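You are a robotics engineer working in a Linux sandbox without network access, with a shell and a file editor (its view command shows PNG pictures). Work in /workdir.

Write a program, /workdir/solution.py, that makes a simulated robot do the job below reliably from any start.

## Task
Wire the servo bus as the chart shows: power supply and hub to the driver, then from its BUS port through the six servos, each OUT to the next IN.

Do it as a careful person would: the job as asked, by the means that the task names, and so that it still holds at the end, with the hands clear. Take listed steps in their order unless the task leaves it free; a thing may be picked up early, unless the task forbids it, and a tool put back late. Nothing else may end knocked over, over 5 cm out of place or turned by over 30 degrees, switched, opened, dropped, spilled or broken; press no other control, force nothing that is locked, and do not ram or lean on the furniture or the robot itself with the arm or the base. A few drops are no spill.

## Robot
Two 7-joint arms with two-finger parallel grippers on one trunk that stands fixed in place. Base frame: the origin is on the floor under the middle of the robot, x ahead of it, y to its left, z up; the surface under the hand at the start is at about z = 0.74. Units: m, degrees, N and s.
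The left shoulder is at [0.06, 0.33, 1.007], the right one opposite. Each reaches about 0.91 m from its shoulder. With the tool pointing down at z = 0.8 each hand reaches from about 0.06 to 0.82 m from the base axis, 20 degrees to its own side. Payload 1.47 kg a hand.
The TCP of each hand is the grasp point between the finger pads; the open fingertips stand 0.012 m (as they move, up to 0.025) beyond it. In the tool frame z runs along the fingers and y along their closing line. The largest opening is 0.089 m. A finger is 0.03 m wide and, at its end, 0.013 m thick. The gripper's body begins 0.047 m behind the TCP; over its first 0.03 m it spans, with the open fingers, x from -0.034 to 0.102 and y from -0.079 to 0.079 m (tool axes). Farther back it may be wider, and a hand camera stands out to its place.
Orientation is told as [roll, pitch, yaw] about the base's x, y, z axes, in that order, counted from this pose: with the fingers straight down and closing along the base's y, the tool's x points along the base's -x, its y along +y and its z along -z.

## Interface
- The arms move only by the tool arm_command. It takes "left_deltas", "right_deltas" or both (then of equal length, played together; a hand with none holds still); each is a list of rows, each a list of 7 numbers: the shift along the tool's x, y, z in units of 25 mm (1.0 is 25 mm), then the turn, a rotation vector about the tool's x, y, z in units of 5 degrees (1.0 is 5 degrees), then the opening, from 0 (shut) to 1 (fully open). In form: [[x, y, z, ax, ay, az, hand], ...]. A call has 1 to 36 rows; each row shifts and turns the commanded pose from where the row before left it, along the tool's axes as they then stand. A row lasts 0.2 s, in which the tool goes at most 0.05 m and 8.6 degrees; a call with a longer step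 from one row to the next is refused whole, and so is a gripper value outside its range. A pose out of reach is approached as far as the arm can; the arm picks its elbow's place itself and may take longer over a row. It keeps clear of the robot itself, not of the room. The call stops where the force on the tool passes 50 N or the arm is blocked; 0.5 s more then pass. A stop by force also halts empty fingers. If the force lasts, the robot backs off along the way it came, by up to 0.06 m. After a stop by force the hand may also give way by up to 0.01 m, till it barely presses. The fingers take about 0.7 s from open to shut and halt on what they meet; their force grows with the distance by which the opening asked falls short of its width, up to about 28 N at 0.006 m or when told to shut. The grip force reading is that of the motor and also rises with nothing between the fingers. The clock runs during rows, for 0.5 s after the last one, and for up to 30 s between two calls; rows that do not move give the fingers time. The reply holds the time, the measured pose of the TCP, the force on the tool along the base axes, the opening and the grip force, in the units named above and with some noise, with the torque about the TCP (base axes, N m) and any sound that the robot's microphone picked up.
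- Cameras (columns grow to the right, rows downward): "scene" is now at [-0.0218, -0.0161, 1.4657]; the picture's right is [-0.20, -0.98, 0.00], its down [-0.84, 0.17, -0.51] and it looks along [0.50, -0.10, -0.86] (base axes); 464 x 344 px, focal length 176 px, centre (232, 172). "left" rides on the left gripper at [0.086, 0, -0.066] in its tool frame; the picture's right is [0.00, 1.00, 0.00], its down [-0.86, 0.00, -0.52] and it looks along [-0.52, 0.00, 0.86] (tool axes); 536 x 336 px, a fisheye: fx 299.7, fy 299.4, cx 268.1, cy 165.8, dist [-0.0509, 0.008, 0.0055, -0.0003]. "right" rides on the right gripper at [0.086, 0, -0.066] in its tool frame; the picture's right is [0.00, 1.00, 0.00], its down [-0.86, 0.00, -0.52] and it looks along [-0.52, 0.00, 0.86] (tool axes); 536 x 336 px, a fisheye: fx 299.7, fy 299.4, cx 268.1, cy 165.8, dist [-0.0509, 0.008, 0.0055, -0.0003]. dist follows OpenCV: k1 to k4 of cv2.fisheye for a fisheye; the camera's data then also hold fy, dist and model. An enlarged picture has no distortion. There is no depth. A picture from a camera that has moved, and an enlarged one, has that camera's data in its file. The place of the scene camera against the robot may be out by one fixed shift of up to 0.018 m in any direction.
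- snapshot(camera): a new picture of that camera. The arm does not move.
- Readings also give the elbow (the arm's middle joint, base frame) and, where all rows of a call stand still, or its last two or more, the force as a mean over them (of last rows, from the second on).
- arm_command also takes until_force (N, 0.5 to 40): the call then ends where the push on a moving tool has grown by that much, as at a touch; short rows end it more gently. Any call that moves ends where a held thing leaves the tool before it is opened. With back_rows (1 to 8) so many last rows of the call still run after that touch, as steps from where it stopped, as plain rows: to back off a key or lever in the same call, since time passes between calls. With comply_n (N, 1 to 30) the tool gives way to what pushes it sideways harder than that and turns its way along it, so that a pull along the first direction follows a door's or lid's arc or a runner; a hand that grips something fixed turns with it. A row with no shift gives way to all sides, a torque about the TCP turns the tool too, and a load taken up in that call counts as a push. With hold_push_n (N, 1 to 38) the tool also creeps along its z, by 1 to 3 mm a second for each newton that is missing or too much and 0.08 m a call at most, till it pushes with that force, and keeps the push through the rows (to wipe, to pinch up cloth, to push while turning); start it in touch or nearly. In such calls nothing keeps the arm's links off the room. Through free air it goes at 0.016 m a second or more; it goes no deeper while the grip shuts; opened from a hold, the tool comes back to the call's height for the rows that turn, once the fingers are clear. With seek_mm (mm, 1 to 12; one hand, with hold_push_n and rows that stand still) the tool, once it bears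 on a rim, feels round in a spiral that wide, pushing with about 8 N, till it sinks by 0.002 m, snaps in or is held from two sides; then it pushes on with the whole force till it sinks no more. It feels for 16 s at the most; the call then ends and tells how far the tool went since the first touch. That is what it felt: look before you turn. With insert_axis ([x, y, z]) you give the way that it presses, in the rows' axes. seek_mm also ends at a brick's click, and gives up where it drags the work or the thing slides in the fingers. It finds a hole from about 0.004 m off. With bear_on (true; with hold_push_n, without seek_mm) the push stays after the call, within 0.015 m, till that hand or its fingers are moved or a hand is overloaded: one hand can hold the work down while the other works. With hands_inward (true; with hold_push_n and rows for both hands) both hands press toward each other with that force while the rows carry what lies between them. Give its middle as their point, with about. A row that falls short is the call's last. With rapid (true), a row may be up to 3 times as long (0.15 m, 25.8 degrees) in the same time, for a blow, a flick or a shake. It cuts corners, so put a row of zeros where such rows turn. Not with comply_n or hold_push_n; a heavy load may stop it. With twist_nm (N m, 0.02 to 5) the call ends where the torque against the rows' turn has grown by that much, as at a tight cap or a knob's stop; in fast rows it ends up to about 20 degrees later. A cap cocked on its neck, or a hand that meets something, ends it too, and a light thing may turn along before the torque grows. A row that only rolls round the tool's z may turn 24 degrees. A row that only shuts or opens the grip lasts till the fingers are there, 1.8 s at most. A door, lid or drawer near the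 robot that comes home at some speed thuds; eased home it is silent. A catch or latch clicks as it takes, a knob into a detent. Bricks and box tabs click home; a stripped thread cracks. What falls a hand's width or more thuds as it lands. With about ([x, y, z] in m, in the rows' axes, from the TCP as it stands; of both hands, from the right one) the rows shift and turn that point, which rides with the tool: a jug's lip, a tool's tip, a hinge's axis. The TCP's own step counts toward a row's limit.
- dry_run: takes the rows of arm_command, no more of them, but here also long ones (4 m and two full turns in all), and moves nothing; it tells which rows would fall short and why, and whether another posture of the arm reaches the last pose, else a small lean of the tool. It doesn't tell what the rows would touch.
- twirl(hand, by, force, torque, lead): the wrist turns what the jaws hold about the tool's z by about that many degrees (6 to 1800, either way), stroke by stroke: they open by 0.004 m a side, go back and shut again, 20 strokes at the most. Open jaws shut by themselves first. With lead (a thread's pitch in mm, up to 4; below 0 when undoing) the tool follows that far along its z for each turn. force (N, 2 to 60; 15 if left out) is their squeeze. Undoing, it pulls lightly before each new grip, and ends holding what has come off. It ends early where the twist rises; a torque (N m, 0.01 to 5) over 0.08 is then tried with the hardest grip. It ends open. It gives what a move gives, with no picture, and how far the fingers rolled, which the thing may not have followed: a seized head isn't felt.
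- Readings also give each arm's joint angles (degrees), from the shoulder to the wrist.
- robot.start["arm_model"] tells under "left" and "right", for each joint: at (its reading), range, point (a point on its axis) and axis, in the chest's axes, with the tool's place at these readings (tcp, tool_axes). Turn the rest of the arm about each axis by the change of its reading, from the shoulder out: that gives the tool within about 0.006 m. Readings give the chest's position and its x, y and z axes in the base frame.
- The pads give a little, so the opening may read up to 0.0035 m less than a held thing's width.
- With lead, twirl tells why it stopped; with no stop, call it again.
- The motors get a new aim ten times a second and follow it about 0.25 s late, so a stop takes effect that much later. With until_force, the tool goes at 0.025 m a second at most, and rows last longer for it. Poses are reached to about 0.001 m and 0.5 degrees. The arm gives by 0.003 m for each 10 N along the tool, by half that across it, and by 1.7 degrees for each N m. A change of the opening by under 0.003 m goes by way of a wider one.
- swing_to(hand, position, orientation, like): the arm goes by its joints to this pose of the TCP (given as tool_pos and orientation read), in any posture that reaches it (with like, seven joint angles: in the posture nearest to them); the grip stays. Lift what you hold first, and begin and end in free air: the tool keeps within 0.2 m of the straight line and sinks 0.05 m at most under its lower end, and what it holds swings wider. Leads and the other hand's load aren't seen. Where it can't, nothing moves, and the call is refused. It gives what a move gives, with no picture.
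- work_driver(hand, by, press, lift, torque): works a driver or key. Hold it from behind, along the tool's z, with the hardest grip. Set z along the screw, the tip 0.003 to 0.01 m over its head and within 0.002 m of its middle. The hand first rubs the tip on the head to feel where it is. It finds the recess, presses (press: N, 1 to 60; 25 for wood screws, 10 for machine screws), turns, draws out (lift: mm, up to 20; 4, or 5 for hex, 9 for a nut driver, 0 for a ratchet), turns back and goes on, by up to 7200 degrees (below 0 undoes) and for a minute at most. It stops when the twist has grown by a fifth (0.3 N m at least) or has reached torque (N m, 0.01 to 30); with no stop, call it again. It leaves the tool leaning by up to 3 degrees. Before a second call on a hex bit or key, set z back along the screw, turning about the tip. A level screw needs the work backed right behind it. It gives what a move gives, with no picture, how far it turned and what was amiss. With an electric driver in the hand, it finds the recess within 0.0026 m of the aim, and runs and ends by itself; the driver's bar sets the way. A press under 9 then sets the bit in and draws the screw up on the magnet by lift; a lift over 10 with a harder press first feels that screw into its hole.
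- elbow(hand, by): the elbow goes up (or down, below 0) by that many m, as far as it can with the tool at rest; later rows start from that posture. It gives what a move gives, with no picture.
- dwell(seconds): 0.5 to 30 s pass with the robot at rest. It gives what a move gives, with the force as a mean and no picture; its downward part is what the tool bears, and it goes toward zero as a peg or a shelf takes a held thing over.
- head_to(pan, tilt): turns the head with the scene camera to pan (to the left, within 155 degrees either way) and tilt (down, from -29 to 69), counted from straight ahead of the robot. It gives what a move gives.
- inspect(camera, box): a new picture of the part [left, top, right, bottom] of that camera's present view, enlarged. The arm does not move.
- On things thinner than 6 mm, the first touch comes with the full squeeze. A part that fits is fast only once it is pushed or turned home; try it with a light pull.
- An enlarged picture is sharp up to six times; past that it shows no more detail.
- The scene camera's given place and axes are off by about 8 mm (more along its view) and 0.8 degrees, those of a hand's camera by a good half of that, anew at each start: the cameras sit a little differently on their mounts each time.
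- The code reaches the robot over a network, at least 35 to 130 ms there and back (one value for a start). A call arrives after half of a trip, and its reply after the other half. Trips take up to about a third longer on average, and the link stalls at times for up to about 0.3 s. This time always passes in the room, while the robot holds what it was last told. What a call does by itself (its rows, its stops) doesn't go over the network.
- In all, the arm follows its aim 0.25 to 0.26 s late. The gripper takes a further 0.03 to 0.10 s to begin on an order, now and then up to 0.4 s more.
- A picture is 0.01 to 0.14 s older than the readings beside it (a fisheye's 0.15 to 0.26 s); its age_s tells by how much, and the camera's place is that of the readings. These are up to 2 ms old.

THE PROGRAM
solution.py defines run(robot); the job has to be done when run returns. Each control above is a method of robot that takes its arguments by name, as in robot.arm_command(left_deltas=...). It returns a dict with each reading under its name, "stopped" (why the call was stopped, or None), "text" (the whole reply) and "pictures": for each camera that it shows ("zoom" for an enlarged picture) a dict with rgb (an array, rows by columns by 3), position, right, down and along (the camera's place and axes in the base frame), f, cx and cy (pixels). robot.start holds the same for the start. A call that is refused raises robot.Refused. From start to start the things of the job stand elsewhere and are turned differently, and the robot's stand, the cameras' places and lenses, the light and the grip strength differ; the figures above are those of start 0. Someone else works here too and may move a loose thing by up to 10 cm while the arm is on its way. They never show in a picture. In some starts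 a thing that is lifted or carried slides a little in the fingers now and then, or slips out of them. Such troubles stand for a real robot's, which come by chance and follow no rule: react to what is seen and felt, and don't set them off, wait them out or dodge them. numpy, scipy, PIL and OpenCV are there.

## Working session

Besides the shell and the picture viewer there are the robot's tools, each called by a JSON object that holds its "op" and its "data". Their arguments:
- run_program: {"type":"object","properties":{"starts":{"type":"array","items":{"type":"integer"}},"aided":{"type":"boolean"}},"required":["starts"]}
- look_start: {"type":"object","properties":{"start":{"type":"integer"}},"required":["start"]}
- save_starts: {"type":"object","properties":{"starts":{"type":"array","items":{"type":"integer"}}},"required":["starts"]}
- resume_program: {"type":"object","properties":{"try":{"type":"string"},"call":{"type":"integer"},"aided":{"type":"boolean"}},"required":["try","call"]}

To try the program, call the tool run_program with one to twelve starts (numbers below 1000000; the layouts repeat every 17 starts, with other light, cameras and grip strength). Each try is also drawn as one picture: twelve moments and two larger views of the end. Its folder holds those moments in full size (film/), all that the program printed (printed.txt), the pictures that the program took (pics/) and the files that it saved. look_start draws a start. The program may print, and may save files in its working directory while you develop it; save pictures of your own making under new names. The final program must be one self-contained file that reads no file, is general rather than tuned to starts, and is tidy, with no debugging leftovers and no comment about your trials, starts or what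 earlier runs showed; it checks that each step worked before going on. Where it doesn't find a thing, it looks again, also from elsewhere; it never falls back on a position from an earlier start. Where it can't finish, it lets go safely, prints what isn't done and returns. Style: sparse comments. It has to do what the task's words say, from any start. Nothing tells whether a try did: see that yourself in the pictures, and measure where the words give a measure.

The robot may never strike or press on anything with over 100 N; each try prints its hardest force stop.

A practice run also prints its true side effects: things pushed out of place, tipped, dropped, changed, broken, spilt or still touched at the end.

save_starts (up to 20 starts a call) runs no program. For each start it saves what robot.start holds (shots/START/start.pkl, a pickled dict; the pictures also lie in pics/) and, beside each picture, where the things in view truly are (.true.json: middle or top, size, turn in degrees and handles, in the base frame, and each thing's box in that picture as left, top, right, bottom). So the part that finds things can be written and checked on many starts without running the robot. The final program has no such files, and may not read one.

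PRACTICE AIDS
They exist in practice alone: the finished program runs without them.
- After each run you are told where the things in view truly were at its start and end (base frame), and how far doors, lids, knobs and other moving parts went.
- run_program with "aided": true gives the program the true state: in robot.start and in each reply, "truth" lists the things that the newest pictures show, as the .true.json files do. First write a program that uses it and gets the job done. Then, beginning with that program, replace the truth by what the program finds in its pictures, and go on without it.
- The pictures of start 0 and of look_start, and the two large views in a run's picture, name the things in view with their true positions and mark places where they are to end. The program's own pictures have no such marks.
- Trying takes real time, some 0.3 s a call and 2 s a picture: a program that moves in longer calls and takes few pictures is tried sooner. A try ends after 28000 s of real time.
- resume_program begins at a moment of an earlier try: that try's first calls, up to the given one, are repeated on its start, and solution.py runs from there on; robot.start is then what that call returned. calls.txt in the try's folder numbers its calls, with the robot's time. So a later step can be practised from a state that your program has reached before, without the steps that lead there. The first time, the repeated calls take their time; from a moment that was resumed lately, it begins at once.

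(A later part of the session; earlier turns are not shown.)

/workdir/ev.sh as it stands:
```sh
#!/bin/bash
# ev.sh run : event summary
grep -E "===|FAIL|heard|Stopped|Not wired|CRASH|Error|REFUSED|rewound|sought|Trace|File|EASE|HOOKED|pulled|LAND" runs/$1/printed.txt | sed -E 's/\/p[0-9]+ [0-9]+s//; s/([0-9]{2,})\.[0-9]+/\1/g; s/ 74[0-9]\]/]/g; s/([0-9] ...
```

```bash
cd /workdir && sed -n 520,660p src/e_job.py; cat src/dev.py; cat src/stress.py; cat mk.sh
```

```text
        if not hold:
            self.withdraw(hand)
        return hand, hold

    def lay_aside(self, hand, hold, name):
        plug = self.bench.in_port(name)
        self.bench.seated.discard(name)
        aside = 0.0 if any(name == link[0] for link in LINKS) else -0.03
        self.put_down(hand, hold, Plug(plug.kind, np.r_[plug.p[:2] + [-0.14, aside], self.rail.table + 0.006], plug.R))
        self.withdraw(hand)

    def reseat(self, plug):
        note("=== reseat", plug.port)  #dbg
        port = self.rail.port(plug.port)
        hand, hold = self.grip_seated(plug)
        if not hold:
            return
        out = np.clip(self.depth(hand, hold, port), 0.001, 0.006)
        self.rig.move(hand, *hold.pose(port + (NOSES[plug.kind][0] - out) * AHEAD), step=0.001, until_force=10)
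        if not (self.push_home(hand, hold, port, seek=False) or self.stands_pull(hand, hold, port)):
            self.back_out(hand, hold, port)
            if not self.insert(hand, hold, plug.port):
                return self.lay_aside(hand, hold, plug.port)
        self.let_go(hand)
        self.withdraw(hand)
        self.bench.tested.add(plug.port)

    def check_seats(self):
        """Looks at every plug that was seated; pushes loose ones home, and forgets those that are gone."""
        bench = self.bench
        if self.rig.heard("pop", self.sounds_known):
            bench.tested.clear()
        self.sounds_known = len(self.rig.sounds)
        groups = {tuple(n for n in self.rail.group(name) if n in bench.seated) for name in bench.seated}
        for names in sorted(groups, key=lambda g: -PORTS[g[0]][1]):
            for _ in range(3):
                plugs = self.look_at_seats(names)
                bench.seated -= {n for n in names if not plugs[n]}
                loose = [p for p in plugs.values() if p and not bench.home(p)]
                for plug in loose:
                    self.reseat(plug)
                names = [p.port for p in loose if p.port in bench.seated]
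                if not names:
                    break

    # Wiring

    def confirm(self, link):
        """Follows the cable from one of the link's ports to the other. A plug of the wrong lead is pulled out again."""
        bench, against = self.bench, 0
        after = LINKS[min(LINKS.index(link) + 1, len(LINKS) - 1)]
        for y, back in (((bench.middle(link) + 2 * bench.middle(after)) / 3, 0), (bench.middle(link) + 0.06, 0.02), (bench.middle(link) - 0.06, -0.03)):
            self.view = self.survey(link, y, back)
            if self.view.joined(link):
                return True
            against += any(p.mate and p.doubt < 0.3 for p in map(self.view.fixed.get, link))
        note("=== unconfirmed", link, against)  #dbg
        return against < 2

    def step(self, link, shuffling):
        """One move toward wiring this link."""
        bench = self.bench
        view, self.view = self.view or self.survey(link), None
        lead = view.lead_for(link)
        inside = [p for p in view.intruders(link, lead or ()) if bench.tries(p) < 3 and (lead or p.kind != kind_of(link))] if shuffling else []
        if inside:
            _, plug, spot = min((view.clearing_move(p, link, inside) for p in inside), key=lambda move: move[0])
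            return self.bring(view, plug, spot)
        for aside in (0.06, -0.12, 0.28, -0.36, 0.52, -0.6, 0.76):
            y = bench.middle(link) + aside
            if not lead and bench.middle(LINKS[-1]) - 0.13 < y < bench.middle(LINKS[0]) + 0.2:
                view = self.survey(link, y, 0.04)
                lead = view.lead_for(link)
        if not lead:
            return self.check_seats()
        if len(lead) == 1:
            return self.bring(view, lead[0], self.before_port(next(n for n in link if n not in bench.seated)))
        stuck = [p for p in lead if view.trapped(p)]
        if stuck and shuffling:
            return self.bring(view, stuck[0], view.free_spot(stuck[0]))
        first = view.first_plug(lead, link)
        if not first and shuffling:
            return self.bring(view, lead[1], view.staging_spot(lead[1], link))
        plug, name = first or (lead[0], link[0])
        self.bring(view, plug, self.before_port(name))

    def wire(self, link):
        bench = self.bench
        for move in range(24):
            missing = [n for n in link if n not in bench.seated]
            self.step(link, shuffling=move < 12)
            if self.rig.heard("pop", self.sounds_known):
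                self.check_seats()
            if link in bench.wired():
                if self.confirm(link):
                    return
                self.view = None
                hand, hold = self.grip_seated(bench.in_port(missing[0]))
                if hold:
                    self.back_out(hand, hold, self.rail.port(missing[0]))
                    self.lay_aside(hand, hold, missing[0])
        raise Trouble(f"{link[0]} to {link[1]} could not be plugged in")

    def wire_all(self):
        for _ in range(len(LINKS) + 6):
            todo = [link for link in LINKS if link not in self.bench.wired()]
            if not todo:
                self.check_seats()
                if len(self.bench.wired()) == len(LINKS):
                    return
            else:
                if LINKS[LINKS.index(todo[0]):] != todo:
                    self.view = None
                self.wire(todo[0])

    def finish(self):
        """Lets go of whatever is held and takes both hands away."""
        for hand in sorted(HANDS, key=lambda h: h != self.active) if self.rail else ():
            if self.rig.width[hand] == 0:
                self.let_go(hand)
            self.withdraw(hand)
            self.park(hand)


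def run(robot):
    job = Job(robot)
    try:
        job.find_rail()
        job.wire_all()
    except (Trouble, robot.Refused) as trouble:
        print(f"Stopped: {trouble}.")
    job.finish()
    for link in LINKS:
        if not job.bench or link not in job.bench.wired():
            print(f"Not wired: {link[0]} to {link[1]}.")


import pickle as _pickle, time as _time, traceback as _tb
_T0 = [_time.time()]
_ROB = [None]
def note(*a):
    def f(x):
        if isinstance(x, (float, np.floating)): return f"{x:.4g}"
        if isinstance(x, (np.ndarray, list, tuple)): return "[" + " ".join(f(y) for y in x) + "]"
        return str(x)
    r = _ROB[0]
    print(f"#{r.n if r else 0}/p{r.np if r else 0} {_time.time() - _T0[0]:.0f}s", *[f(x) for x in a], flush=True)
def draw_board(B,plugs,scale=1):
    im=np.ascontiguousarray(B.rgb[...,::-1]).copy(); im[~B.seen]//=3
    im=cv2.resize(im,None,fx=scale,fy=scale,interpolation=cv2.INTER_CUBIC)
    P=lambda xy:((B.cells(xy)[...,::-1]+0.5)*scale*16).astype(np.int32)
    for p in plugs:
        pts=np.array([[.011,.0065,0],[.02,0,0],[.011,-.0065,0],[-.011,-.0065,0],[-.011,.0065,0]])
        cv2.polylines(im,[P(B.flatten(p.p+pts@p.R.T))],True,(0,255,0) if p.mate else (255,0,255),1,cv2.LINE_AA,4)
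        if p.path is not None and (p.side>0 or not p.mate): [cv2.circle(im,tuple(int(c) for c in q),10,(255,255,0),-1,cv2.LINE_AA,4) for q in P(p.path)[::2]]
    im=im[::-1,::-1].copy()
    for p in plugs:
        u,v=np.array(im.shape[1::-1])-P(B.flatten(p.p))//16
        cv2.putText(im,f"{p.score*100:.0f}",(int(u)+8,int(v)),0,0.35,(0,0,0),1,cv2.LINE_AA)
    return im
def draw_fit(pic,plug,im=None,col=(0,255,0)):
    im=np.ascontiguousarray(pic.rgb[...,::-1]).copy() if im is None else im
    pts,n,_=plug.outline(pic); uv=pic.project(plug.p+pts@plug.R.T)
    for (u,v),k in zip(uv,n): cv2.circle(im,(int(u*16),int(v*16)),20,col,-1,cv2.LINE_AA,4)
    return im
def _save(tag, im):
    r = _ROB[0]; cv2.imwrite(f"d{r.n if r else 0:04d}_{tag}.jpg", im, [cv2.IMWRITE_JPEG_QUALITY, 90])
def debug_board(view):
    im = draw_board(view.board, list(view.fixed.values()) + view.loose)
    im[(abs(view.wired - 0.008) < 0.0005)[::-1, ::-1]] = (0, 200, 255)
    _save("board", im)
_FITS = []
def debug_fit(picture, plug, name=""):
    _FITS.append((_ROB[0].n if _ROB[0] else 0, picture.position, picture.axes, plug.kind, plug.p, plug.R, plug.score, name))
    _save(name.replace(" ", "") + ("seat" if name else "fit"), draw_fit(picture, plug)[::-1, ::-1])
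class _Recorder:
    def __init__(self, robot):
        self._r, self.start, self.Refused, self.log, self.n, self.np = robot, robot.start, robot.Refused, [], 0, 0
        self.log.append(("start", {}, robot.start))
    def __getattr__(self, name):
        def call(**kw):
            try:
                r = getattr(self._r, name)(**kw)
            except self.Refused as e:
                self.log.append((name, kw, {"refused": str(e)})); note("REFUSED", name, str(e)); raise
            self.n += 1
            s = dict(r); s["pictures"] = {}
            for c, p in r["pictures"].items():
                self.np += 1
                s["pictures"][c] = dict(p, rgb=cv2.imencode(".png", p["rgb"])[1])
            self.log.append((name, kw, s))
            return r
        return call
_run = run
def run(robot):
    rec = _Recorder(robot); _ROB[0] = rec; _T0[0] = _time.time()
    try:
        _run(rec)
    except Exception:
        print("CRASH"); print(_tb.format_exc())
    finally:
        _pickle.dump(rec.log, open("log.pkl", "wb"))
        _pickle.dump(_FITS, open("fits.pkl", "wb"))
        print(" " * 3000)


_RNG = [None]
def _rng(job):
    if _RNG[0] is None:
        _RNG[0] = np.random.default_rng(int(abs(job.rail.origin[0] * 1e7)) % 100000)
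        job._pull_after = LINKS[_RNG[0].integers(2, 8)]
    return _RNG[0]
_carry, _wire = Job.carry, Job.wire
def _carry2(self, hand, hold, goal, height=HIGH_CARRY):
    r, rig = _rng(self), self.rig
    if rig.opening(hand) > 0.006 and r.random() < 0.14:
        up, across, last = self.carry_route(rig.aim[hand], hold, goal, height); t = min(r.uniform(0, 1.25), 1)
        mid = (up[0] + t * (across[0] - up[0]), up[1] @ turn(t * rotvec_of(up[1].T @ across[1])))
        rig.follow({hand: [up, mid]}, step=0.005, settle=0, until_force=4)
        note("=== INJECT drop", round(t, 2))
        rig.grip(hand, 0.03); rig.call("dwell", seconds=1.0); rig.grip(hand, 0.0)
        return False
    return _carry(self, hand, hold, goal, height)
def _wire2(self, link):
    _wire(self, link); r = _rng(self)
    if link == self._pull_after:
        self._pull_after = None
        name = sorted(self.bench.seated)[r.integers(len(self.bench.seated))]
        note("=== INJECT pull", name)
        hand, hold = self.grip_seated(self.bench.in_port(name))
        if hold:
            self.back_out(hand, hold, self.rail.port(name)); self.let_go(hand); self.withdraw(hand); self.view = None
Job.carry, Job.wire = _carry2, _wire2
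./build.sh src/a_base.py src/b_rail.py src/c_vision.py src/d_layout.py src/e_job.py
```

```bash
cd /workdir && cat src/d_layout.py
```

```text
LOOP_DEPTHS = {"power": 0.145, "usb": 0.165, "servo": 0.125}


def relu(x):
    return np.maximum(x, 0)


def kind_of(link):
    return PORTS[link[0]][0]


class Bench:
    """What is known of the wiring so far."""

    def __init__(self, rail):
        self.rail, self.seated, self.tested, self.loops, self.tried = rail, set(), set(), {}, []

    def wired(self):
        return [link for link in LINKS if self.seated.issuperset(link)]

    def in_port(self, name):
        return Plug(PORTS[name][0], self.rail.port(name) - AHEAD * BODY_LENGTH / 2, np.eye(3), 1.0, name)

    def home(self, plug):
        """Whether a plug seen in its port sits straight and fully in."""
        gap = (self.in_port(plug.port).p - plug.p)[0]
        return abs(plug.yaw) < 5 and gap < (0.0035 if plug.port in self.tested else 0.002)

    def middle(self, link):
        return float(np.mean([self.rail.port(n)[1] for n in link]))

    def loop(self, link):
        """The outline of the link's lead: as seen, or else as it is likely to hang."""
        a, b = (self.rail.port(n)[:2] for n in link)
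        if link in self.loops and link in self.wired():
            return np.vstack([a, b, self.loops[link]])
        t = np.linspace(0.01, np.pi - 0.01, 20)[:, None]
        return np.vstack([a, b, (a + b) / 2 + (a - b) / 2 * np.cos(t) - [1, 0] * (0.03 + (LOOP_DEPTHS[kind_of(link)] - 0.03) * np.sin(t) ** 0.7)])

    def overhang(self, plug, names, length=0.036):
        """The distance from the fingers round this plug to what stands `length` out of these ports."""
        if not names:
            return np.inf
        points = np.array([self.rail.port(n) - d * AHEAD for n in names for d in np.linspace(0, length, 12)])
        x, y, _ = ((points - plug.p) @ euler(0, 0, plug.yaw)).T
        return float(np.hypot(relu(abs(x + 0.007) - 0.015), relu(abs(y) - 0.033)).min() - 0.007)

    def blocked(self, plug):
        return self.overhang(plug, self.seated) < 0.001

    def tries(self, plug):
        return sum(plug.kind == t.kind and plug.lies_as(t, 0.008) for t in self.tried)


class Survey:
    """What one overview shows, and which move is best on it."""

    def __init__(self, bench, board, links, earlier):
        self.bench, self.board, self.face = bench, board, bench.rail.origin[0]
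        self.fixed = {n: bench.in_port(n) for link in links for n in link if n in bench.seated}
        self.loose = []
        for kind in BODIES:
            missing = sum(n not in bench.seated for link in LINKS for n in link if kind_of(link) == kind)
            plugs = board.plugs(kind, [bench.in_port(n) for n in bench.seated]) if missing else []
            plugs = sorted(plugs, key=lambda p: 0.04 * bench.tries(p) - p.score)[:missing]
            ends = [p for p in self.fixed.values() if p.kind == kind] + plugs
            board.pair(ends, earlier)
            if kind != "servo" and len(ends) == 2 and not ends[0].mate and min(p.score for p in ends) > 0.56:
                for a, b in (ends, ends[::-1]):
                    a.mate, a.side = b, 1 if a.p[1] > b.p[1] else -1
            self.loose += [p for p in plugs if p.mate or p.score > 0.62]
        for link in links:
            if self.joined(link) and len(self.fixed[link[0]].path) > 30:
                bench.loops[link] = self.raised(self.fixed[link[0]])
        self.wired = board.outside([bench.loop(link) for link in bench.wired()])
        spots = board.grid[::12, ::12, :2].reshape(-1, 2)
        depth, along = self.face - spots[:, 0], spots[:, 1] - bench.rail.origin[1]
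        self.spots = spots[(depth > 0.04) & (depth < 0.21) & (along < 0.3) & (along > -0.66)]
        debug_board(self)  #dbg

    def joined(self, link):
        return all(n in self.fixed for n in link) and self.fixed[link[0]].mate is self.fixed[link[1]]

    def raised(self, plug):
        """A wired lead's path, allowing for how high it hangs."""
        eye, sag = self.board.picture.position, 0.008 if plug.kind == "servo" else 0.028
        rise = PORT_HEIGHT - 0.006 - sag * np.sin(np.linspace(0, np.pi, len(plug.path)))[:, None] ** 2
        return plug.path + (eye[:2] - plug.path) * rise / (eye[2] - self.board.z)

    def margin(self, plug, field):
        return float(self.board.read(field, np.array([plug.point(x) for x in (-0.022, -0.008, 0.006, 0.018)]), 1.0).min())

    def trapped(self, plug):
        """Whether the plug cannot be lifted without taking a plugged-in cable along."""
        if self.bench.blocked(plug) or self.margin(plug, self.wired) < 0.008:
            return True
        hanging = [self.raised(p)[:len(p.path) - 15] for p in self.fixed.values() if p.mate and not p.mate.port]
        return any(np.linalg.norm(path - plug.point(x)[:2], axis=1).min() < 0.011 for path in hanging for x in (-0.018, -0.005, 0.008))

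    def landings(self, plug, board):
        """Where else along the plug the fingers may come down, first where least lies in their way."""
        places = {d: Plug(plug.kind, plug.point(d), plug.R) for d in (-0.012, -0.022, -0.032, 0.014, 0.026)}
        free = [d for d, place in places.items() if not self.trapped(place)]
        return sorted(free, key=lambda d: board.beside(places[d], 0.0035) + 1000 * abs(d))[:3]

    def intruders(self, link, lead=()):
        zone = self.board.outside([self.bench.loop(link)])
        return [p for p in self.loose if p not in lead and (self.margin(p, zone) < 0.02 or self.bench.overhang(p, link, 0.045) < 0.002)]

    def awkward(self, plug):
        return (0.04 * self.trapped(plug) + 0.02 * self.bench.tries(plug) + 0.0001 * min(self.board.beside(plug), 150)
                + 0.1 * min(covered(self.board.picture, plug), 0.2))

    def lead_for(self, link):
        """The loose plugs that are to go into this link's ports, the left one first."""
        bench = self.bench
        for name in link:
            if name in bench.seated:
                mate = self.fixed[name].mate
                return (mate,) if mate and not mate.port else None
        inside, options = self.intruders(link), []
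        for plug in self.loose:
            if plug.kind == kind_of(link) and plug.mate and not plug.mate.port and plug.side > 0:
                lead = (plug, plug.mate)
                way = np.mean([np.linalg.norm(p.p - bench.in_port(n).p) for p, n in zip(lead, link)])
                left = (plug.p[1] + plug.mate.p[1]) / 2 - bench.middle(link)
                cost = 0.2 * way - 0.25 * min(left, 0.05) + 0.1 * plug.doubt + sum(self.awkward(p) - 0.03 * (p in inside) for p in lead)
                options.append((cost, lead))
        return min(options, key=lambda o: o[0])[1] if options else None

    def first_plug(self, lead, link):
        """The plug and port to begin with, such that the other plug stays free; None if the lead lies badly for both."""
        options = []
        for (plug, name), mate in zip(zip(lead, link), lead[::-1]):
            port = self.bench.in_port(name).p
            apart = np.linalg.norm((mate.p - port)[:2])
            place = port + (mate.p - port) * min(1, (0.62 * CABLES[plug.kind] + 0.02) / apart)
            place[0] += 0.15 * relu(min(port[0] - plug.p[0], port[0] - place[0]))
            after = Plug(plug.kind, place, mate.R)
            if (abs(plug.p[1] - port[1]) < 0.25 and plug.side * (port[1] - place[1]) > 0.02 and self.bench.overhang(after, [name]) > 0.002
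                    and self.margin(after, self.wired) > (0.02 if plug.side > 0 else 0.055)):
                crowd = relu(0.05 - self.board.read(self.room(plug), place[None] - [0, 0.02 * plug.side, 0], 1.0)[0])
                options.append((self.awkward(plug) + 0.5 * crowd + 0.005 * (plug.side < 0), plug, name))
        return min(options, key=lambda o: o[0])[1:] if options else None

    def room(self, plug):
        """Each cell's distance from everything but this plug's lead."""
        board = self.board
        clutter = (((board.clutter > 0.4) | ~board.seen) & (board.grid[..., 0] > self.face - 0.275)).astype(np.uint8)
        clutter[:, [0, -1]] = 1
        for p in filter(None, (plug, plug.mate)):
            for line, width in ((board.flatten(np.array([p.point(-TAIL), p.tip])), 20), (p.path, 9)):
                cv2.polylines(clutter, [board.cells(line)[:, ::-1].astype(np.int32)], False, 0, width)
        return cv2.distanceTransform(1 - clutter, cv2.DIST_L2, 3) * board.res

    def spot_costs(self, plug, links):
        """What it costs to lay the plug at each spot, which should be clear of these links' loops."""
        read, spots, room = self.board.read, self.spots, self.room(plug)
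        zone = self.board.outside([self.bench.loop(link) for link in links])
        travel = np.linalg.norm(spots - plug.p[:2], axis=1)
        way = plug.p[:2] + np.linspace(0.1, 1, 40)[:, None, None] * (spots - plug.p[:2])
        behind = spots - np.linspace(0.03, 0.11, 12)[:, None, None] * [1, 0]
        clear = np.minimum(read(zone, spots + [0.018, 0], 1.0), read(zone, spots - [0.02, 0], 1.0))
        return (0.003 + 0.04 * travel + relu(0.03 - read(room, spots - [0.005, 0])) + 0.02 * (read(room, behind) < 0.006).mean(0)
                + 0.4 * travel * (read(room, way) < 0.005).mean(0) + 5 * relu(np.where(spots[:, 0] > self.face - 0.08, 0.05, 0.03) - clear))

    def lying_at(self, plug, spot):
        return Plug(plug.kind, np.r_[spot, self.bench.rail.table + BODIES[plug.kind][1] / 2], np.eye(3))

    def free_spot(self, plug, near=None):
        costs = self.spot_costs(plug, self.bench.wired()) + (self.spots[:, 0] > self.face - 0.075)
        if near:
            costs += 0.1 * abs(self.spots[:, 1] - near.p[1])
        if plug.mate:
            apart = self.spots - plug.mate.p[:2]
            costs += relu(np.linalg.norm(apart, axis=1) - 0.65 * CABLES[plug.kind]) + relu(0.045 - plug.side * apart[:, 1])
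        return self.lying_at(plug, self.spots[costs.argmin()])

    def stages(self, plug, goal):
        """The goal, and then places on the way there, in case no hand can make the whole move."""
        yield goal
        for spot, yaw in ((self.free_spot(plug, goal), 0), (self.free_spot(plug), 0), (self.free_spot(plug), plug.yaw / 2)):
            if np.linalg.norm(spot.p - plug.p) > 0.03 or abs(yaw - plug.yaw) > 20:
                yield Plug(plug.kind, spot.p, euler(0, 0, yaw))

    def staging_spot(self, plug, link):
        """Where the lead's right plug should lie while its left one is plugged in."""
        x, y = self.spots.T
        way = np.linalg.norm(self.spots - plug.p[:2], axis=1)
        costs = (self.spot_costs(plug, self.bench.wired()) + 0.3 * abs(y - self.bench.rail.port(link[1])[1] + 0.015) + (x > self.face - 0.08)
                 + 0.5 * (way > 0.12) * relu(x - self.face + 0.165) + relu(way - 0.45) + relu(y - plug.mate.p[1] + 0.045))
        return self.lying_at(plug, self.spots[costs.argmin()])

    def clearing_move(self, plug, link, inside):
        """The cost of laying this plug's lead clear of the link's loop, and the plug and spot to begin with."""
        bench = self.bench
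        later = [other for other in LINKS[LINKS.index(link) + 1:] if kind_of(other) == plug.kind] or [link]
        links = bench.wired() + LINKS[:max(LINKS.index(later[0]), LINKS.index(link) + 1)]
        lead = sorted([plug] + [plug.mate] * bool(plug.mate and not plug.mate.port), key=lambda p: -p.side)
        places, costs = [], []
        for p in lead:
            goal = bench.middle(later[0]) - 0.025 + 0.024 * p.side
            places.append(np.vstack([p.p[:2], self.spots]))
            costs.append(np.r_[1.0 * (p in inside), self.spot_costs(p, links)] + 0.03 * abs(places[-1][:, 1] - goal))
        if len(lead) == 1:
            k = 1 + costs[0][1:].argmin()
            return costs[0][k] + 0.03 + self.awkward(plug), plug, self.lying_at(plug, places[0][k])
        apart = places[0][:, None] - places[1]
        total = (costs[0][:, None] + costs[1] + 5 * relu(0.042 - apart[..., 1]) + 0.05 * relu(apart[..., 1] - 0.06) + 0.03 * abs(apart[..., 0])
                 + 5 * relu(np.linalg.norm(apart, axis=2) - 0.55 * CABLES[plug.kind]))
        total[0, 0] = np.inf
        i, j = np.unravel_index(total.argmin(), total.shape)
        moves = [(min(apart[a, b, 1], 0.05) - self.awkward(lead[n]), lead[n], places[n][k]) for n, k, a, b in ((0, i, i, 0), (1, j, 0, j)) if k]
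        _, first, spot = max(moves, key=lambda m: m[0])
        return total[i, j] + self.awkward(first), first, self.lying_at(first, spot)

    def towing_moves(self, plug):
        """Pieces of the plug's cable that can be pinched, the best first, each with the pull that frees the plug."""
        board, bench, path, options = self.board, self.bench, plug.path, []
        lengths = np.linalg.norm(self.spots - plug.p[:2], axis=1)
        costs = self.spot_costs(plug, bench.wired()) + (lengths < 0.04) + (self.spots[:, 0] > self.face - 0.075)
        for i in range(3, min(len(path) - 3, 36)):
            away = unit(path[i + 3] - path[i - 3])
            if away @ plug.R[:2, 0] > 0.4:
                break
            R = euler(0, 0, (np.degrees(np.arctan2(away[1], away[0])) + 90) % 180 - 90)
            piece = Plug(plug.kind, np.r_[path[i], board.z] + 0.007 * R[:, 0], R)
            pulls = self.spots - plug.p[:2]
            total = costs + (0.01 + 0.002 * i) * (1 - unit(pulls) @ away) + relu(self.face - 0.28 - path[i, 0] - pulls[:, 0])
            if plug.mate and plug.mate.port:
                free = CABLES[plug.kind] - 0.004 * i - 0.05
                total += 3 * relu(np.linalg.norm(path[i] + pulls - plug.mate.point(-TAIL - 0.03)[:2], axis=1) - free)
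            crowd = board.area(board.clutter, piece, (-0.024, 0.010), (0.0045, 0.018))
            cost = 0.0002 * crowd + 0.0005 * i + 0.00005 * abs(piece.yaw) + 0.03 * bench.tries(piece) + 3 * relu(0.02 - self.margin(piece, self.wired))
            if not bench.blocked(piece):
                options.append((cost + total.min(), piece, pulls[total.argmin()]))
        return [o[1:] for o in sorted(options, key=lambda o: o[0])]
```

```bash
cd /workdir && cat src/c_vision.py
```

```text
def ramp(x, low, high):
    return np.clip((x - low) / (high - low), 0, 1).astype(np.float32)


def ring(x, width, height, radius):
    corners = [(1, 1), (-1, 1), (-1, -1), (1, -1)]
    return [[x, sy * (width / 2 - radius) + radius * np.cos(a), sz * (height / 2 - radius) + radius * np.sin(a)]
            for k, (sy, sz) in enumerate(corners) for a in np.radians(90 * k + np.array([0, 30, 60, 90]))]


def disc(x, radius):
    return ring(x, 2 * radius, 2 * radius, radius)


def plug_parts(kind):
    """Nose, body, strain relief and cable stub as convex point sets: x along the plug, from the body's middle."""
    (w, h, r), (length, *nose) = BODIES[kind], NOSES[kind]
    half, edge = BODY_LENGTH / 2, 0.5 * r
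    body = [ring(s * (half - edge), w, h, r) + ring(s * half, w - 2 * edge, h - 2 * edge, r - edge) for s in (-1, 1)]
    return [np.array(ring(half, *nose) + ring(half + length, *nose)), np.vstack(body),
            np.array(disc(-half, 0.0041) + disc(-TAIL, 0.0026)), np.array(disc(-TAIL, 0.0018) + disc(-TAIL - 0.005, 0.0018))]


PARTS = {kind: plug_parts(kind) for kind in BODIES}


class Plug:
    def __init__(self, kind, p, R, score=0.0, port=None):
        self.kind, self.p, self.R, self.score, self.port = kind, np.array(p, float), R, score, port
        self.mate, self.path, self.reverse, self.doubt, self.side = None, None, None, 0.0, 1

    @property
    def yaw(self):
        return float(np.degrees(np.arctan2(self.R[1, 0], self.R[0, 0])))

    @property
    def tilt(self):
        return float(-np.degrees(np.arcsin(self.R[2, 0])))

    @property
    def tip(self):
        return self.point(BODY_LENGTH / 2 + NOSES[self.kind][0])

    def point(self, ahead):
        return self.p + ahead * self.R[:, 0]

    def lies_as(self, other, within=0.005):
        return np.linalg.norm(self.p - other.p) < within and abs(wrap(self.yaw - other.yaw)) < 12

    def outline(self, picture, spacing=0.0007):
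        """Visible edge points in the plug's frame, their outward normals in the picture, and which lie on the silhouette."""
        parts, hulls, found = PARTS[self.kind], [], []
        for k, part in enumerate(parts):
            uv = picture.project(self.p + part @ self.R.T).astype(np.float32)
            order = cv2.convexHull(uv, returnPoints=False)[:, 0]
            hulls.append(uv[order])
            loop = np.r_[order, order[0]]
            edges = np.diff(uv[loop], axis=0)
            along = np.r_[0, np.cumsum(np.linalg.norm(edges, axis=1))]
            at = np.arange(0, along[-1], spacing * picture.f / np.linalg.norm(self.p - picture.position))
            points = np.stack([np.interp(at, along, c) for c in part[loop].T], -1)
            normals = unit(edges[np.searchsorted(along, at, side="right") - 1, ::-1] * [1, -1])
            found += [(k, point, normal) for point, normal in zip(points, normals) if point[0] > -TAIL - 0.004 and (k or not self.port)]
        eye, keep = (picture.position - self.p) @ self.R[:, 0], []
        for (k, point, normal), (u, v) in zip(found, picture.project(self.p + np.array([f[1] for f in found]) @ self.R.T)):
            within = [j for j, hull in enumerate(hulls) if j != k and cv2.pointPolygonTest(hull, (float(u), float(v)), False) >= 0]
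            if not any((eye < parts[min(j, k)][:, 0].min()) == (j > k) for j in within):
                keep.append((point, normal, not within and k < 3))
        return tuple(map(np.array, zip(*keep)))


def refine(picture, plug, spread, flanks=1.0):
    """Fits the plug's outline to the picture's edges.
    `spread`: likely errors along the line of sight, sideways and across both (m); of roll, tilt and yaw (deg)."""
    sight = unit(plug.p - picture.position)
    side = unit(plug.R[:, 1] - sight * (sight @ plug.R[:, 1]))
    frame = np.c_[sight, side, np.cross(sight, side)]
    prior = np.r_[spread[:3], np.radians(spread[3:])]
    scale = picture.f / np.linalg.norm(plug.p - picture.position)
    colours = log_colours(picture.rgb)
    top = plug.p + np.array([[[x, y, 0.006] for x in np.linspace(-0.008, 0.008, 9)] for y in (-0.003, 0, 0.003)]) @ plug.R.T
    off = colours - np.median(picture.sample(top, colours)[0], axis=(0, 1))
    light = off.mean(2, keepdims=True)
    alike = np.exp(-(light[..., 0] / 0.7) ** 2 - ((off - light) ** 2).sum(2) / (0.45 if plug.kind == "usb" else 0.2) ** 2)
    layers = np.dstack([colours, alike]).astype(np.float32)
    reach = np.r_[prior[:3], prior[3:] * [0.007, 0.012, 0.015]]
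    random = np.random.default_rng(0)
    tries = np.vstack([np.zeros(6), 1.2 * random.standard_normal((5000, 6))])

    def posed(v):
        return plug.p + (v[..., :3] * prior[:3]) @ frame.T, plug.R @ turn(v[..., 3:] * prior[3:])

    for blur, survivors in ((6e-4, 200), (5e-4, 150), (4e-4, 100), (3e-4, 60), (2.5e-4, 30), (2e-4, 15), (2e-4, 8), (2e-4, 8)):
        image = cv2.GaussianBlur(layers, (0, 0), max(0.7, 0.7 * blur * scale))
        points, normals, outer = Plug(plug.kind, *posed(tries[0]), port=plug.port).outline(picture)
        weights = np.where(abs(points[:, 1]) > BODIES[plug.kind][0] / 2 - 0.0004, flanks, 1.0)
        p, R = posed(tries)
        pixels = picture.project(p[:, None] + points @ R.transpose(0, 2, 1)).astype(np.float32)
        step = (max(1.0, blur * scale) * normals).astype(np.float32)
        jump = np.subtract(*(cv2.remap(image, pixels + s, None, cv2.INTER_LINEAR, borderMode=cv2.BORDER_REPLICATE) for s in (-step, step)))
        edge = np.linalg.norm(jump[..., :3], axis=-1)
        fits = (edge / (edge + 0.12) + 0.3 * outer * jump[..., 3]) @ weights / weights.sum()
        order = np.argsort(0.006 * (tries ** 2).sum(1) - fits)[:survivors]
        best = tries[order]
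        noise = np.minimum(0.7 * blur / reach, 0.5) * random.standard_normal((1500, 6)) * random.uniform(0.2, 1.5, (1500, 1))
        tries = np.vstack([best, best[random.integers(0, survivors, 1500)] + noise])
    return Plug(plug.kind, *posed(best[0]), float(fits[order[0]]), plug.port)


def covered(picture, plug):
    """The share of the plug's top that something else hides."""
    width, height, _ = BODIES[plug.kind]
    x, y = np.mgrid[-0.017:0.0091:0.0005, -1:1.01:0.1]
    body = x > -0.0095
    top = np.stack([x, y * np.where(body, width / 2 - 0.0018, 0.0012), np.where(x > -0.011, height / 2, 0.003)], -1)
    colours = picture.sample(plug.p + top @ plug.R.T, log_colours(cv2.GaussianBlur(picture.rgb, (0, 0), 1.0)))[0]
    r, g, b = np.moveaxis(colours - np.median(colours[body], axis=0), -1, 0)
    other = {"power": abs(r - b) > 0.7, "usb": (r - b > 0.9) | (r - b > 0.2) & (b < -0.6), "servo": (abs(r - b) > 0.6) | (g < -1.2)}
    return float(other[plug.kind].mean())


def plug_in_port(picture, seat):
    """The plug that sits in a port, even askew or partly out; None if there is none."""
    best = None
    for yaw, out in ((0, 0), (0, 0.004), (14, 0.002), (-14, 0.002), (28, 0.004), (-28, 0.004)):
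        R = euler(0, 0, yaw)
        guess = Plug(seat.kind, seat.point(0.014) - (0.014 + out) * R[:, 0], R, port=seat.port)
        plug = refine(picture, guess, [0.001, 0.0008 + 0.3 * out, 0.002, 3, 5, 6])
        best = plug if best is None or plug.score > best.score else best
        if best.score > 0.7:
            break
    return best if best.score > 0.52 else None


def colour_maps(colours):
    """How much each pixel looks like each kind's plug and cable, from its log colour against the table's."""
    r, g, b = np.moveaxis(colours, -1, 0)
    blue, red = ramp(b - r, 0.6, 1.1), ramp(r - g, 0.12, 0.38)
    white = ramp(b - r, 0.06, 0.24) * ramp(g, -0.4, -0.15) * (1 - blue)
    black = ramp(1.5 * (b - r) - g, 0.45, 0.85) * ramp(-g, 0.15, 0.4) * (1 - blue) * (1 - red)
    dark = ramp(-g, 0.35, 0.7) * ramp(b - r, -0.15, 0.1) * (1 - blue) * (1 - red)
    return {"servo": (white, red), "usb": (blue, ramp(b - r, 0.45, 0.85)), "power": (black, np.minimum(1.4 * dark, 1))}


class Board:
    """A picture laid flat on the table in front of the rail."""

    def __init__(self, picture, rail, low, high, res, hidden=()):
        self.picture, self.table, self.z, self.res = picture, rail.table, rail.table + 0.006, res
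        self.low = np.array(low[:2], float)
        x, y = np.mgrid[low[0]:high[0]:res, low[1]:high[1]:res]
        self.grid = np.stack([x, y, np.full_like(x, self.z)], -1)
        cover = np.zeros(picture.rgb.shape[:2], np.uint8)
        for points in hidden:
            cv2.fillConvexPoly(cover, cv2.convexHull(picture.project(points).astype(np.int32)), 255)
        self.rgb, seen = picture.sample(self.grid)
        self.seen = seen & (picture.sample(self.grid, cover)[0] == 0)
        colours = log_colours(self.rgb)
        table = self.seen & (x < rail.origin[0] - 0.005)
        warm = table & (colours[..., 0] - colours[..., 2] > 0.15)
        colours -= np.median(colours[warm if warm.sum() > 50 else table | ~table.any()], axis=0)
        wood = (table & (np.ptp(colours, axis=2) < 0.12) & (colours[..., 1] > -0.7)).astype(np.float32)
        shade, share = (cv2.blur(m, (int(0.03 / res),) * 2) for m in (colours[..., 1] * wood, wood))
        self.maps = colour_maps(colours - (shade / (share + 0.02))[..., None])
        rows, cols = (wood.sum(k) > 0.3 * table.sum(k) for k in (1, 0))
        self.floor = np.outer(rows.cumsum(), cols.cumsum() * cols[::-1].cumsum()[::-1]) == 0
        self.on_table = self.seen & ~self.floor & (x < rail.origin[0] + 0.003)
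        self.clutter = np.max([self.floor] + [m for pair in self.maps.values() for m in pair], axis=0) * self.seen
        self.maps["power"] = [m * ~self.floor for m in self.maps["power"]]

    def cells(self, xy):
        return (np.asarray(xy)[..., :2] - self.low) / self.res

    def read(self, image, xy, outside=0.0):
        cells = np.moveaxis(self.cells(xy), -1, 0)
        return map_coordinates(image, cells, order=1, cval=outside, prefilter=False)

    def area(self, image, plug, along, across):
        """The marked area (mm^2) in two strips, one to each side of the plug's axis."""
        x, y = np.mgrid[along[0]:along[1]:0.001, across[0] + 0.00025:across[1]:0.0005]
        spots = np.stack([np.r_[x, x], np.r_[y, -y], 0 * np.r_[x, x]], -1) @ euler(0, 0, plug.yaw).T + plug.p
        return float(self.read(image, spots).sum() * 0.5)

    def beside(self, plug, gap=0.005):
        """How much lies where the fingers would come down."""
        half = BODIES[plug.kind][0] / 2
        return self.area(self.clutter, plug, (-0.023, 0.009), (half + 0.002, half + gap + 0.009))

    def outside(self, outlines):
        """Each cell's distance from these outlines, negative within them."""
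        mask = np.ones(self.seen.shape, np.uint8)
        for outline in outlines:
            cv2.fillConvexPoly(mask, cv2.convexHull(self.cells(outline)[:, ::-1].astype(np.int32)), 0)
        return np.subtract(*(cv2.distanceTransform(m, cv2.DIST_L2, 5).clip(0, 999) for m in (mask, 1 - mask))) * self.res

    def flatten(self, points):
        rays = points - self.picture.position
        return points + rays * (self.z - points[..., 2:]) / rays[..., 2:]

    def stencils(self, plug, size):
        """Weights for the plug's shape and for the stub of cable behind it."""
        def draw(points):
            cells = (self.flatten(plug.p + points @ plug.R.T) - plug.p)[:, 1::-1] / self.res + size
            image = np.zeros((2 * size + 1,) * 2, np.uint8)
            return cv2.fillConvexPoly(image, cv2.convexHull((cells * 16).astype(np.int32)), 1, shift=4)

        def grown(image, by):
            return cv2.dilate(image, cv2.getStructuringElement(cv2.MORPH_ELLIPSE, (2 * round(by / self.res) + 1,) * 2))

        nose, body, cone = map(draw, PARTS[plug.kind][:3])
        stub = draw(np.array(disc(-TAIL - 0.001, 0.001) + disc(-TAIL - 0.011, 0.001)))
        inside = (body | cone | nose if plug.kind == "servo" else body | cone).astype(np.float32)
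        border = (grown(body | cone | nose, 0.003) > (body | cone | nose | grown(stub, 0.002))).astype(np.float32)
        return inside / inside.sum() - border / border.sum(), stub.astype(np.float32) / int(stub.sum())

    def maps_without(self, kind, plugs=()):
        shapes, cables = (m * self.seen for m in self.maps[kind])
        outlines = [self.flatten(p.p + part @ p.R.T) for p in plugs for part in PARTS[kind][:3]]
        return shapes * (self.outside(outlines) > 0), cables

    def match(self, kind, maps, near, span, yaws):
        """The best flat-lying plug within `span` of a place."""
        size, span = int(0.036 / self.res), int(span / self.res)
        middle = np.round(self.cells(near))
        patches = [cv2.getRectSubPix(m, (2 * (size + span) + 1,) * 2, (float(middle[1]), float(middle[0]))) for m in maps]
        centre, best = np.r_[self.low + middle * self.res, self.table + BODIES[kind][1] / 2], None
        for yaw in yaws:
            plug = Plug(kind, centre, euler(0, 0, yaw))
            shape, stub = (cv2.matchTemplate(p, s, cv2.TM_CCORR) for p, s in zip(patches, self.stencils(plug, size)))
            scores = 0.8 * shape + 0.2 * stub
            cell = np.unravel_index(scores.argmax(), scores.shape)
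            if best is None or scores[cell] > best.score:
                best = Plug(kind, centre + np.r_[np.array(cell) - span, 0] * self.res, plug.R, float(scores[cell]))
        return best

    def plugs(self, kind, seated=()):
        """The loose plugs of a kind. A second pass, with the first finds blanked out, gets those that touch them."""
        def fitted(rough, others, back=0):
            return self.match(kind, self.maps_without(kind, others), rough.p, 0.004, rough.yaw + back + np.arange(-8, 9, 2))

        found, plugs, taken = [], [], [self.flatten(s.point(-0.004)) for s in seated]
        for _ in range(2):
            maps = self.maps_without(kind, found)
            blobs = np.subtract(*(cv2.GaussianBlur(maps[0] * self.on_table, (0, 0), size / self.res) for size in (0.004, 0.02)))
            tops = (blobs > 0.3) & (blobs >= cv2.dilate(blobs, np.ones((int(0.012 / self.res),) * 2))) & self.on_table
            cells = sorted(map(tuple, np.argwhere(tops)), key=lambda c: -blobs[c])[:30]
            for rough in sorted((self.match(kind, maps, self.grid[c], 0.009, range(0, 360, 12)) for c in cells), key=lambda p: -p.score):
                if rough.score > 0.4 and all(np.linalg.norm((rough.p - t)[:2]) > 0.0125 for t in taken):
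                    found += [plug for plug in [fitted(rough, found)] if plug.score > 0.48]
        for rough in found:
            plug, reverse = sorted((fitted(rough, [p for p in found if p is not rough], back) for back in (0, 180)), key=lambda p: -p.score)
            plug.reverse = reverse if reverse.score > plug.score - 0.09 else None
            plugs.append(plug)
        return [plug for plug in plugs if plug.score > 0.5]

    def trace(self, plugs, start):
        """Follows the cable from one plug; gives cost and path for each plug that it can end in."""
        ds, bends = 0.004, np.radians([-36, -25, -16, -9, -4, 0, 4, 9, 16, 25, 36])
        cable = self.maps[start.kind][1]
        miss = np.where(self.seen, np.minimum(1 - 1.2 * cv2.GaussianBlur(cable, (0, 0), 0.0007 / self.res), 1 - 0.6 * self.clutter).clip(0), 0.4)
        tails = np.array([self.flatten(p.point(-TAIL))[:2] for p in plugs])
        heads = unit(np.array([self.flatten(p.point(0))[:2] for p in plugs]) - tails)
        me = plugs.index(start)
        paths, cost, bend = tails[me][None, None], np.zeros(1), np.zeros(1)
        angle, ends = np.array([np.arctan2(-heads[me, 1], -heads[me, 0])]), {}
        for step in range(int((CABLES[start.kind] + 0.06) / ds)):
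            angles = angle[:, None] + bends
            strides = ds * np.stack([np.cos(angles), np.sin(angles)], -1)
            places = paths[:, None, -1] + strides
            costs = (cost[:, None] + self.read(miss, places, 0.4) + 0.5 * self.read(miss, places - strides / 2, 0.4)
                     + (bends / 0.7) ** 2 + ((bends - bend[:, None]) / 0.5) ** 2).ravel()
            order = np.argsort(costs)
            keys = np.c_[places.reshape(-1, 2) / 0.0012, angles.ravel() / 0.12].round().astype(np.int64) @ [1 << 40, 1 << 20, 1]
            order = order[np.sort(np.unique(keys[order], return_index=True)[1])][:500]
            parent = order // len(bends)
            paths = np.concatenate([paths[parent], places.reshape(-1, 1, 2)[order]], 1)
            cost, angle, bend = costs[order], angles.ravel()[order], bends[order % len(bends)]
            gaps = np.linalg.norm(paths[:, None, -1] - tails, axis=-1)
            askew = 1 - np.stack([np.cos(angle), np.sin(angle)], -1) @ heads.T
            length = (step + 1) * ds
            if step == 25:
                start.path = paths[0]
            totals = cost[:, None] + (gaps / 0.003) ** 2 + 8 * askew + ((length - CABLES[start.kind]) / 0.014) ** 2
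            for k in np.flatnonzero(gaps.min(0) < 0.007):
                i = totals[:, k].argmin()
                if k != me and totals[i, k] < ends.get(plugs[k], (np.inf,))[0]:
                    ends[plugs[k]] = (float(totals[i, k]), paths[i])
        return ends

    def pair(self, plugs, earlier=()):
        """Sets each plug's mate, path and side, and as doubt how nearly another pairing fits as well.
        Pairs that lie as they did among the `earlier` plugs are favoured."""
        readings = {p: [p] + [p.reverse] * bool(p.reverse) for p in plugs}
        every = [r for p in plugs for r in readings[p]]
        ends, alone = {r: self.trace(every, r) for r in every}, 15.0

        @functools.lru_cache(None)
        def link(first, second):
            options = [(np.inf,)]
            for a, b in itertools.product(readings[first], readings[second]):
                known = max([1 - e.doubt for e in earlier if e.mate and e.lies_as(a) and e.mate.lies_as(b)], default=0)
                extra = 30 * (first.score - a.score + second.score - b.score) - 8 * known
                options += [(ends[x][y][0] + extra, a, b, ends[x][y][1][::way]) for x, y, way in ((a, b, 1), (b, a, -1)) if y in ends[x]]
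            return min(options, key=lambda o: o[0])

        @functools.lru_cache(None)
        def pairings(rest):
            if not rest:
                return [(0.0, ())]
            a, options = rest[0], [(alone + c, pairs) for c, pairs in pairings(rest[1:])]
            for b in rest[1:]:
                if link(a, b)[0] < 2 * alone:
                    options += [(link(a, b)[0] + c, pairs + ((a, b),)) for c, pairs in pairings(tuple(p for p in rest[1:] if p is not b))]
            return sorted(options, key=lambda o: o[0])[:30]

        options = pairings(tuple(plugs))
        for a, b in options[0][1]:
            margin = min([c for c, pairs in options if (a, b) not in pairs], default=np.inf) - options[0][0]
            cost, read_a, read_b, path = link(a, b)
            a.p, a.R, b.p, b.R = read_a.p, read_a.R, read_b.p, read_b.R
            steps = np.diff(path, axis=0)
            headings = np.degrees(np.unwrap(np.arctan2(steps[:, 1], steps[:, 0])))
            a.side = 1 if headings[-1] - headings[0] + a.yaw - b.yaw > 0 else -1
            a.mate, a.path, b.mate, b.path, b.side = b, path, a, path[::-1], -a.side
            a.doubt = b.doubt = float(np.exp(-margin / 2))
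            note("pair", a.port or a.p[:2] * 1000, a.yaw, b.port or b.p[:2] * 1000, b.yaw, "cost", cost, "len", len(path) * 4 - 4, "margin", margin)  #dbg
```

```bash
cd /workdir && ls runs/016* | head -30; cat rp.py; cat ev2.sh; cat lg.sh
```

```text
runs/016_start24:
calls.txt
d0049_board.jpg
d0052_fit.jpg
d0057_fit.jpg
d0064_board.jpg
d0067_fit.jpg
d0077_board.jpg
d0080_fit.jpg
d0090_board.jpg
d0093_board.jpg
d0096_fit.jpg
d0108_board.jpg
d0111_board.jpg
d0114_fit.jpg
d0122_fit.jpg
d0130_board.jpg
d0133_fit.jpg
d0139_fit.jpg
d0147_board.jpg
d0150_fit.jpg
d0157_fit.jpg
d0165_board.jpg
d0168_fit.jpg
d0173_fit.jpg
d0177_fit.jpg
d0185_board.jpg
d0188_fit.jpg
d0194_fit.jpg
d0202_board.jpg
"""offline helpers: load logs, source"""
import pickle, cv2, numpy as np, sys
def load(run):
    log = pickle.load(open(f"/workdir/runs/{run}/log.pkl","rb"))
    for n,kw,r in log[1:]:
        for c,p in r.get("pictures",{}).items():
            p["rgb"]=cv2.imdecode(p["rgb"],cv2.IMREAD_COLOR)
    return log
def source(*parts, quiet=False):
    g={"__name__":"sol"}
    src="".join(open(f"/workdir/src/{p}.py").read() for p in parts)
    open("/workdir/tmp/_sol.py","w").write(src)
    exec(compile(src,"/workdir/tmp/_sol.py","exec"),g)
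    def f(x):
        if isinstance(x,(float,np.floating)): return f"{x:.4g}"
        if isinstance(x,(np.ndarray,list,tuple)): return "["+" ".join(f(y) for y in x)+"]"
        return str(x)
    g["note"]=(lambda *a:None) if quiet else (lambda *a:print(*[f(x) for x in a]))
    class NS:
        def __getattr__(s,k): return g[k]
        def __setattr__(s,k,v): g[k]=v
    return NS()
class Replay:
    class Refused(Exception): pass
    def __init__(s,log): s.log=log; s.start=log[0][2]; s.i=0
    def __getattr__(s,name):
        def call(**kw):
            s.i+=1; n,k,r=s.log[s.i]
            assert n==name,(s.i,n,name)
            if "refused" in r: raise s.Refused(r["refused"])
            return r
        return call
#!/bin/bash
# ev2.sh run : only the unusual events
./ev.sh $1 ${2:-110} | sed 's/ RW//g' | awk '/SNAP$/ && /plug/ && !/tries|trapped/ {n++; next} /plug .*-> \[/ && !/tries|trapped/ {m++; last=$0; next} {if(last!="" && /FAIL|LAND/) print last; last=""; if($0!="") print} END{print "plain snaps", n, "plain moves", m}'
#!/bin/bash
# lg.sh run from to : compact log
sed -E 's/\/p[0-9]+ [0-9]+s//; s/ open 0\.0*/ o/; s/ +$//' runs/$1/printed.txt | awk -v a=${2:-0} -v b=${3:-99999} '{n=substr($1,2)+0; if ($1 !~ /^#/ || (n>=a && n<=b)) print}' | cut -c1-${4:-170}
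```

{"op": "save_starts", "data": {"starts": [25,42,59,76,41,43,44,45,46,47,48,49,50,51,52,53,54,55,56,57]}}

```text
shots/25: start.pkl, pics/000_scene.true.json, pics/000_right.true.json, pics/000_left.true.json
shots/42: start.pkl, pics/000_scene.true.json, pics/000_right.true.json, pics/000_left.true.json
shots/59: start.pkl, pics/000_scene.true.json, pics/000_right.true.json, pics/000_left.true.json
shots/76: start.pkl, pics/000_scene.true.json, pics/000_right.true.json, pics/000_left.true.json
shots/41: start.pkl, pics/000_scene.true.json, pics/000_right.true.json, pics/000_left.true.json
shots/43: start.pkl, pics/000_scene.true.json, pics/000_right.true.json, pics/000_left.true.json
shots/44: start.pkl, pics/000_scene.true.json, pics/000_right.true.json, pics/000_left.true.json
shots/45: start.pkl, pics/000_scene.true.json, pics/000_right.true.json, pics/000_left.true.json
shots/46: start.pkl, pics/000_scene.true.json, pics/000_right.true.json, pics/000_left.true.json
shots/47: start.pkl, pics/000_scene.true.json, pics/000_right.true.json, pics/000_left.true.json
shots/48: start.pkl, pics/000_scene.true.json, pics/000_right.true.json, pics/000_left.true.json
shots/49: start.pkl, pics/000_scene.true.json, pics/000_right.true.json, pics/000_left.true.json
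shots/50: start.pkl, pics/000_scene.true.json, pics/000_right.true.json, pics/000_left.true.json
shots/51: start.pkl, pics/000_scene.true.json, pics/000_right.true.json, pics/000_left.true.json
shots/52: start.pkl, pics/000_scene.true.json, pics/000_right.true.json, pics/000_left.true.json
shots/53: start.pkl, pics/000_scene.true.json, pics/000_right.true.json, pics/000_left.true.json
shots/54: start.pkl, pics/000_scene.true.json, pics/000_right.true.json, pics/000_left.true.json
shots/55: start.pkl, pics/000_scene.true.json, pics/000_right.true.json, pics/000_left.true.json
shots/56: start.pkl, pics/000_scene.true.json, pics/000_right.true.json, pics/000_left.true.json
shots/57: start.pkl, pics/000_scene.true.json, pics/000_right.true.json, pics/000_left.true.json
```

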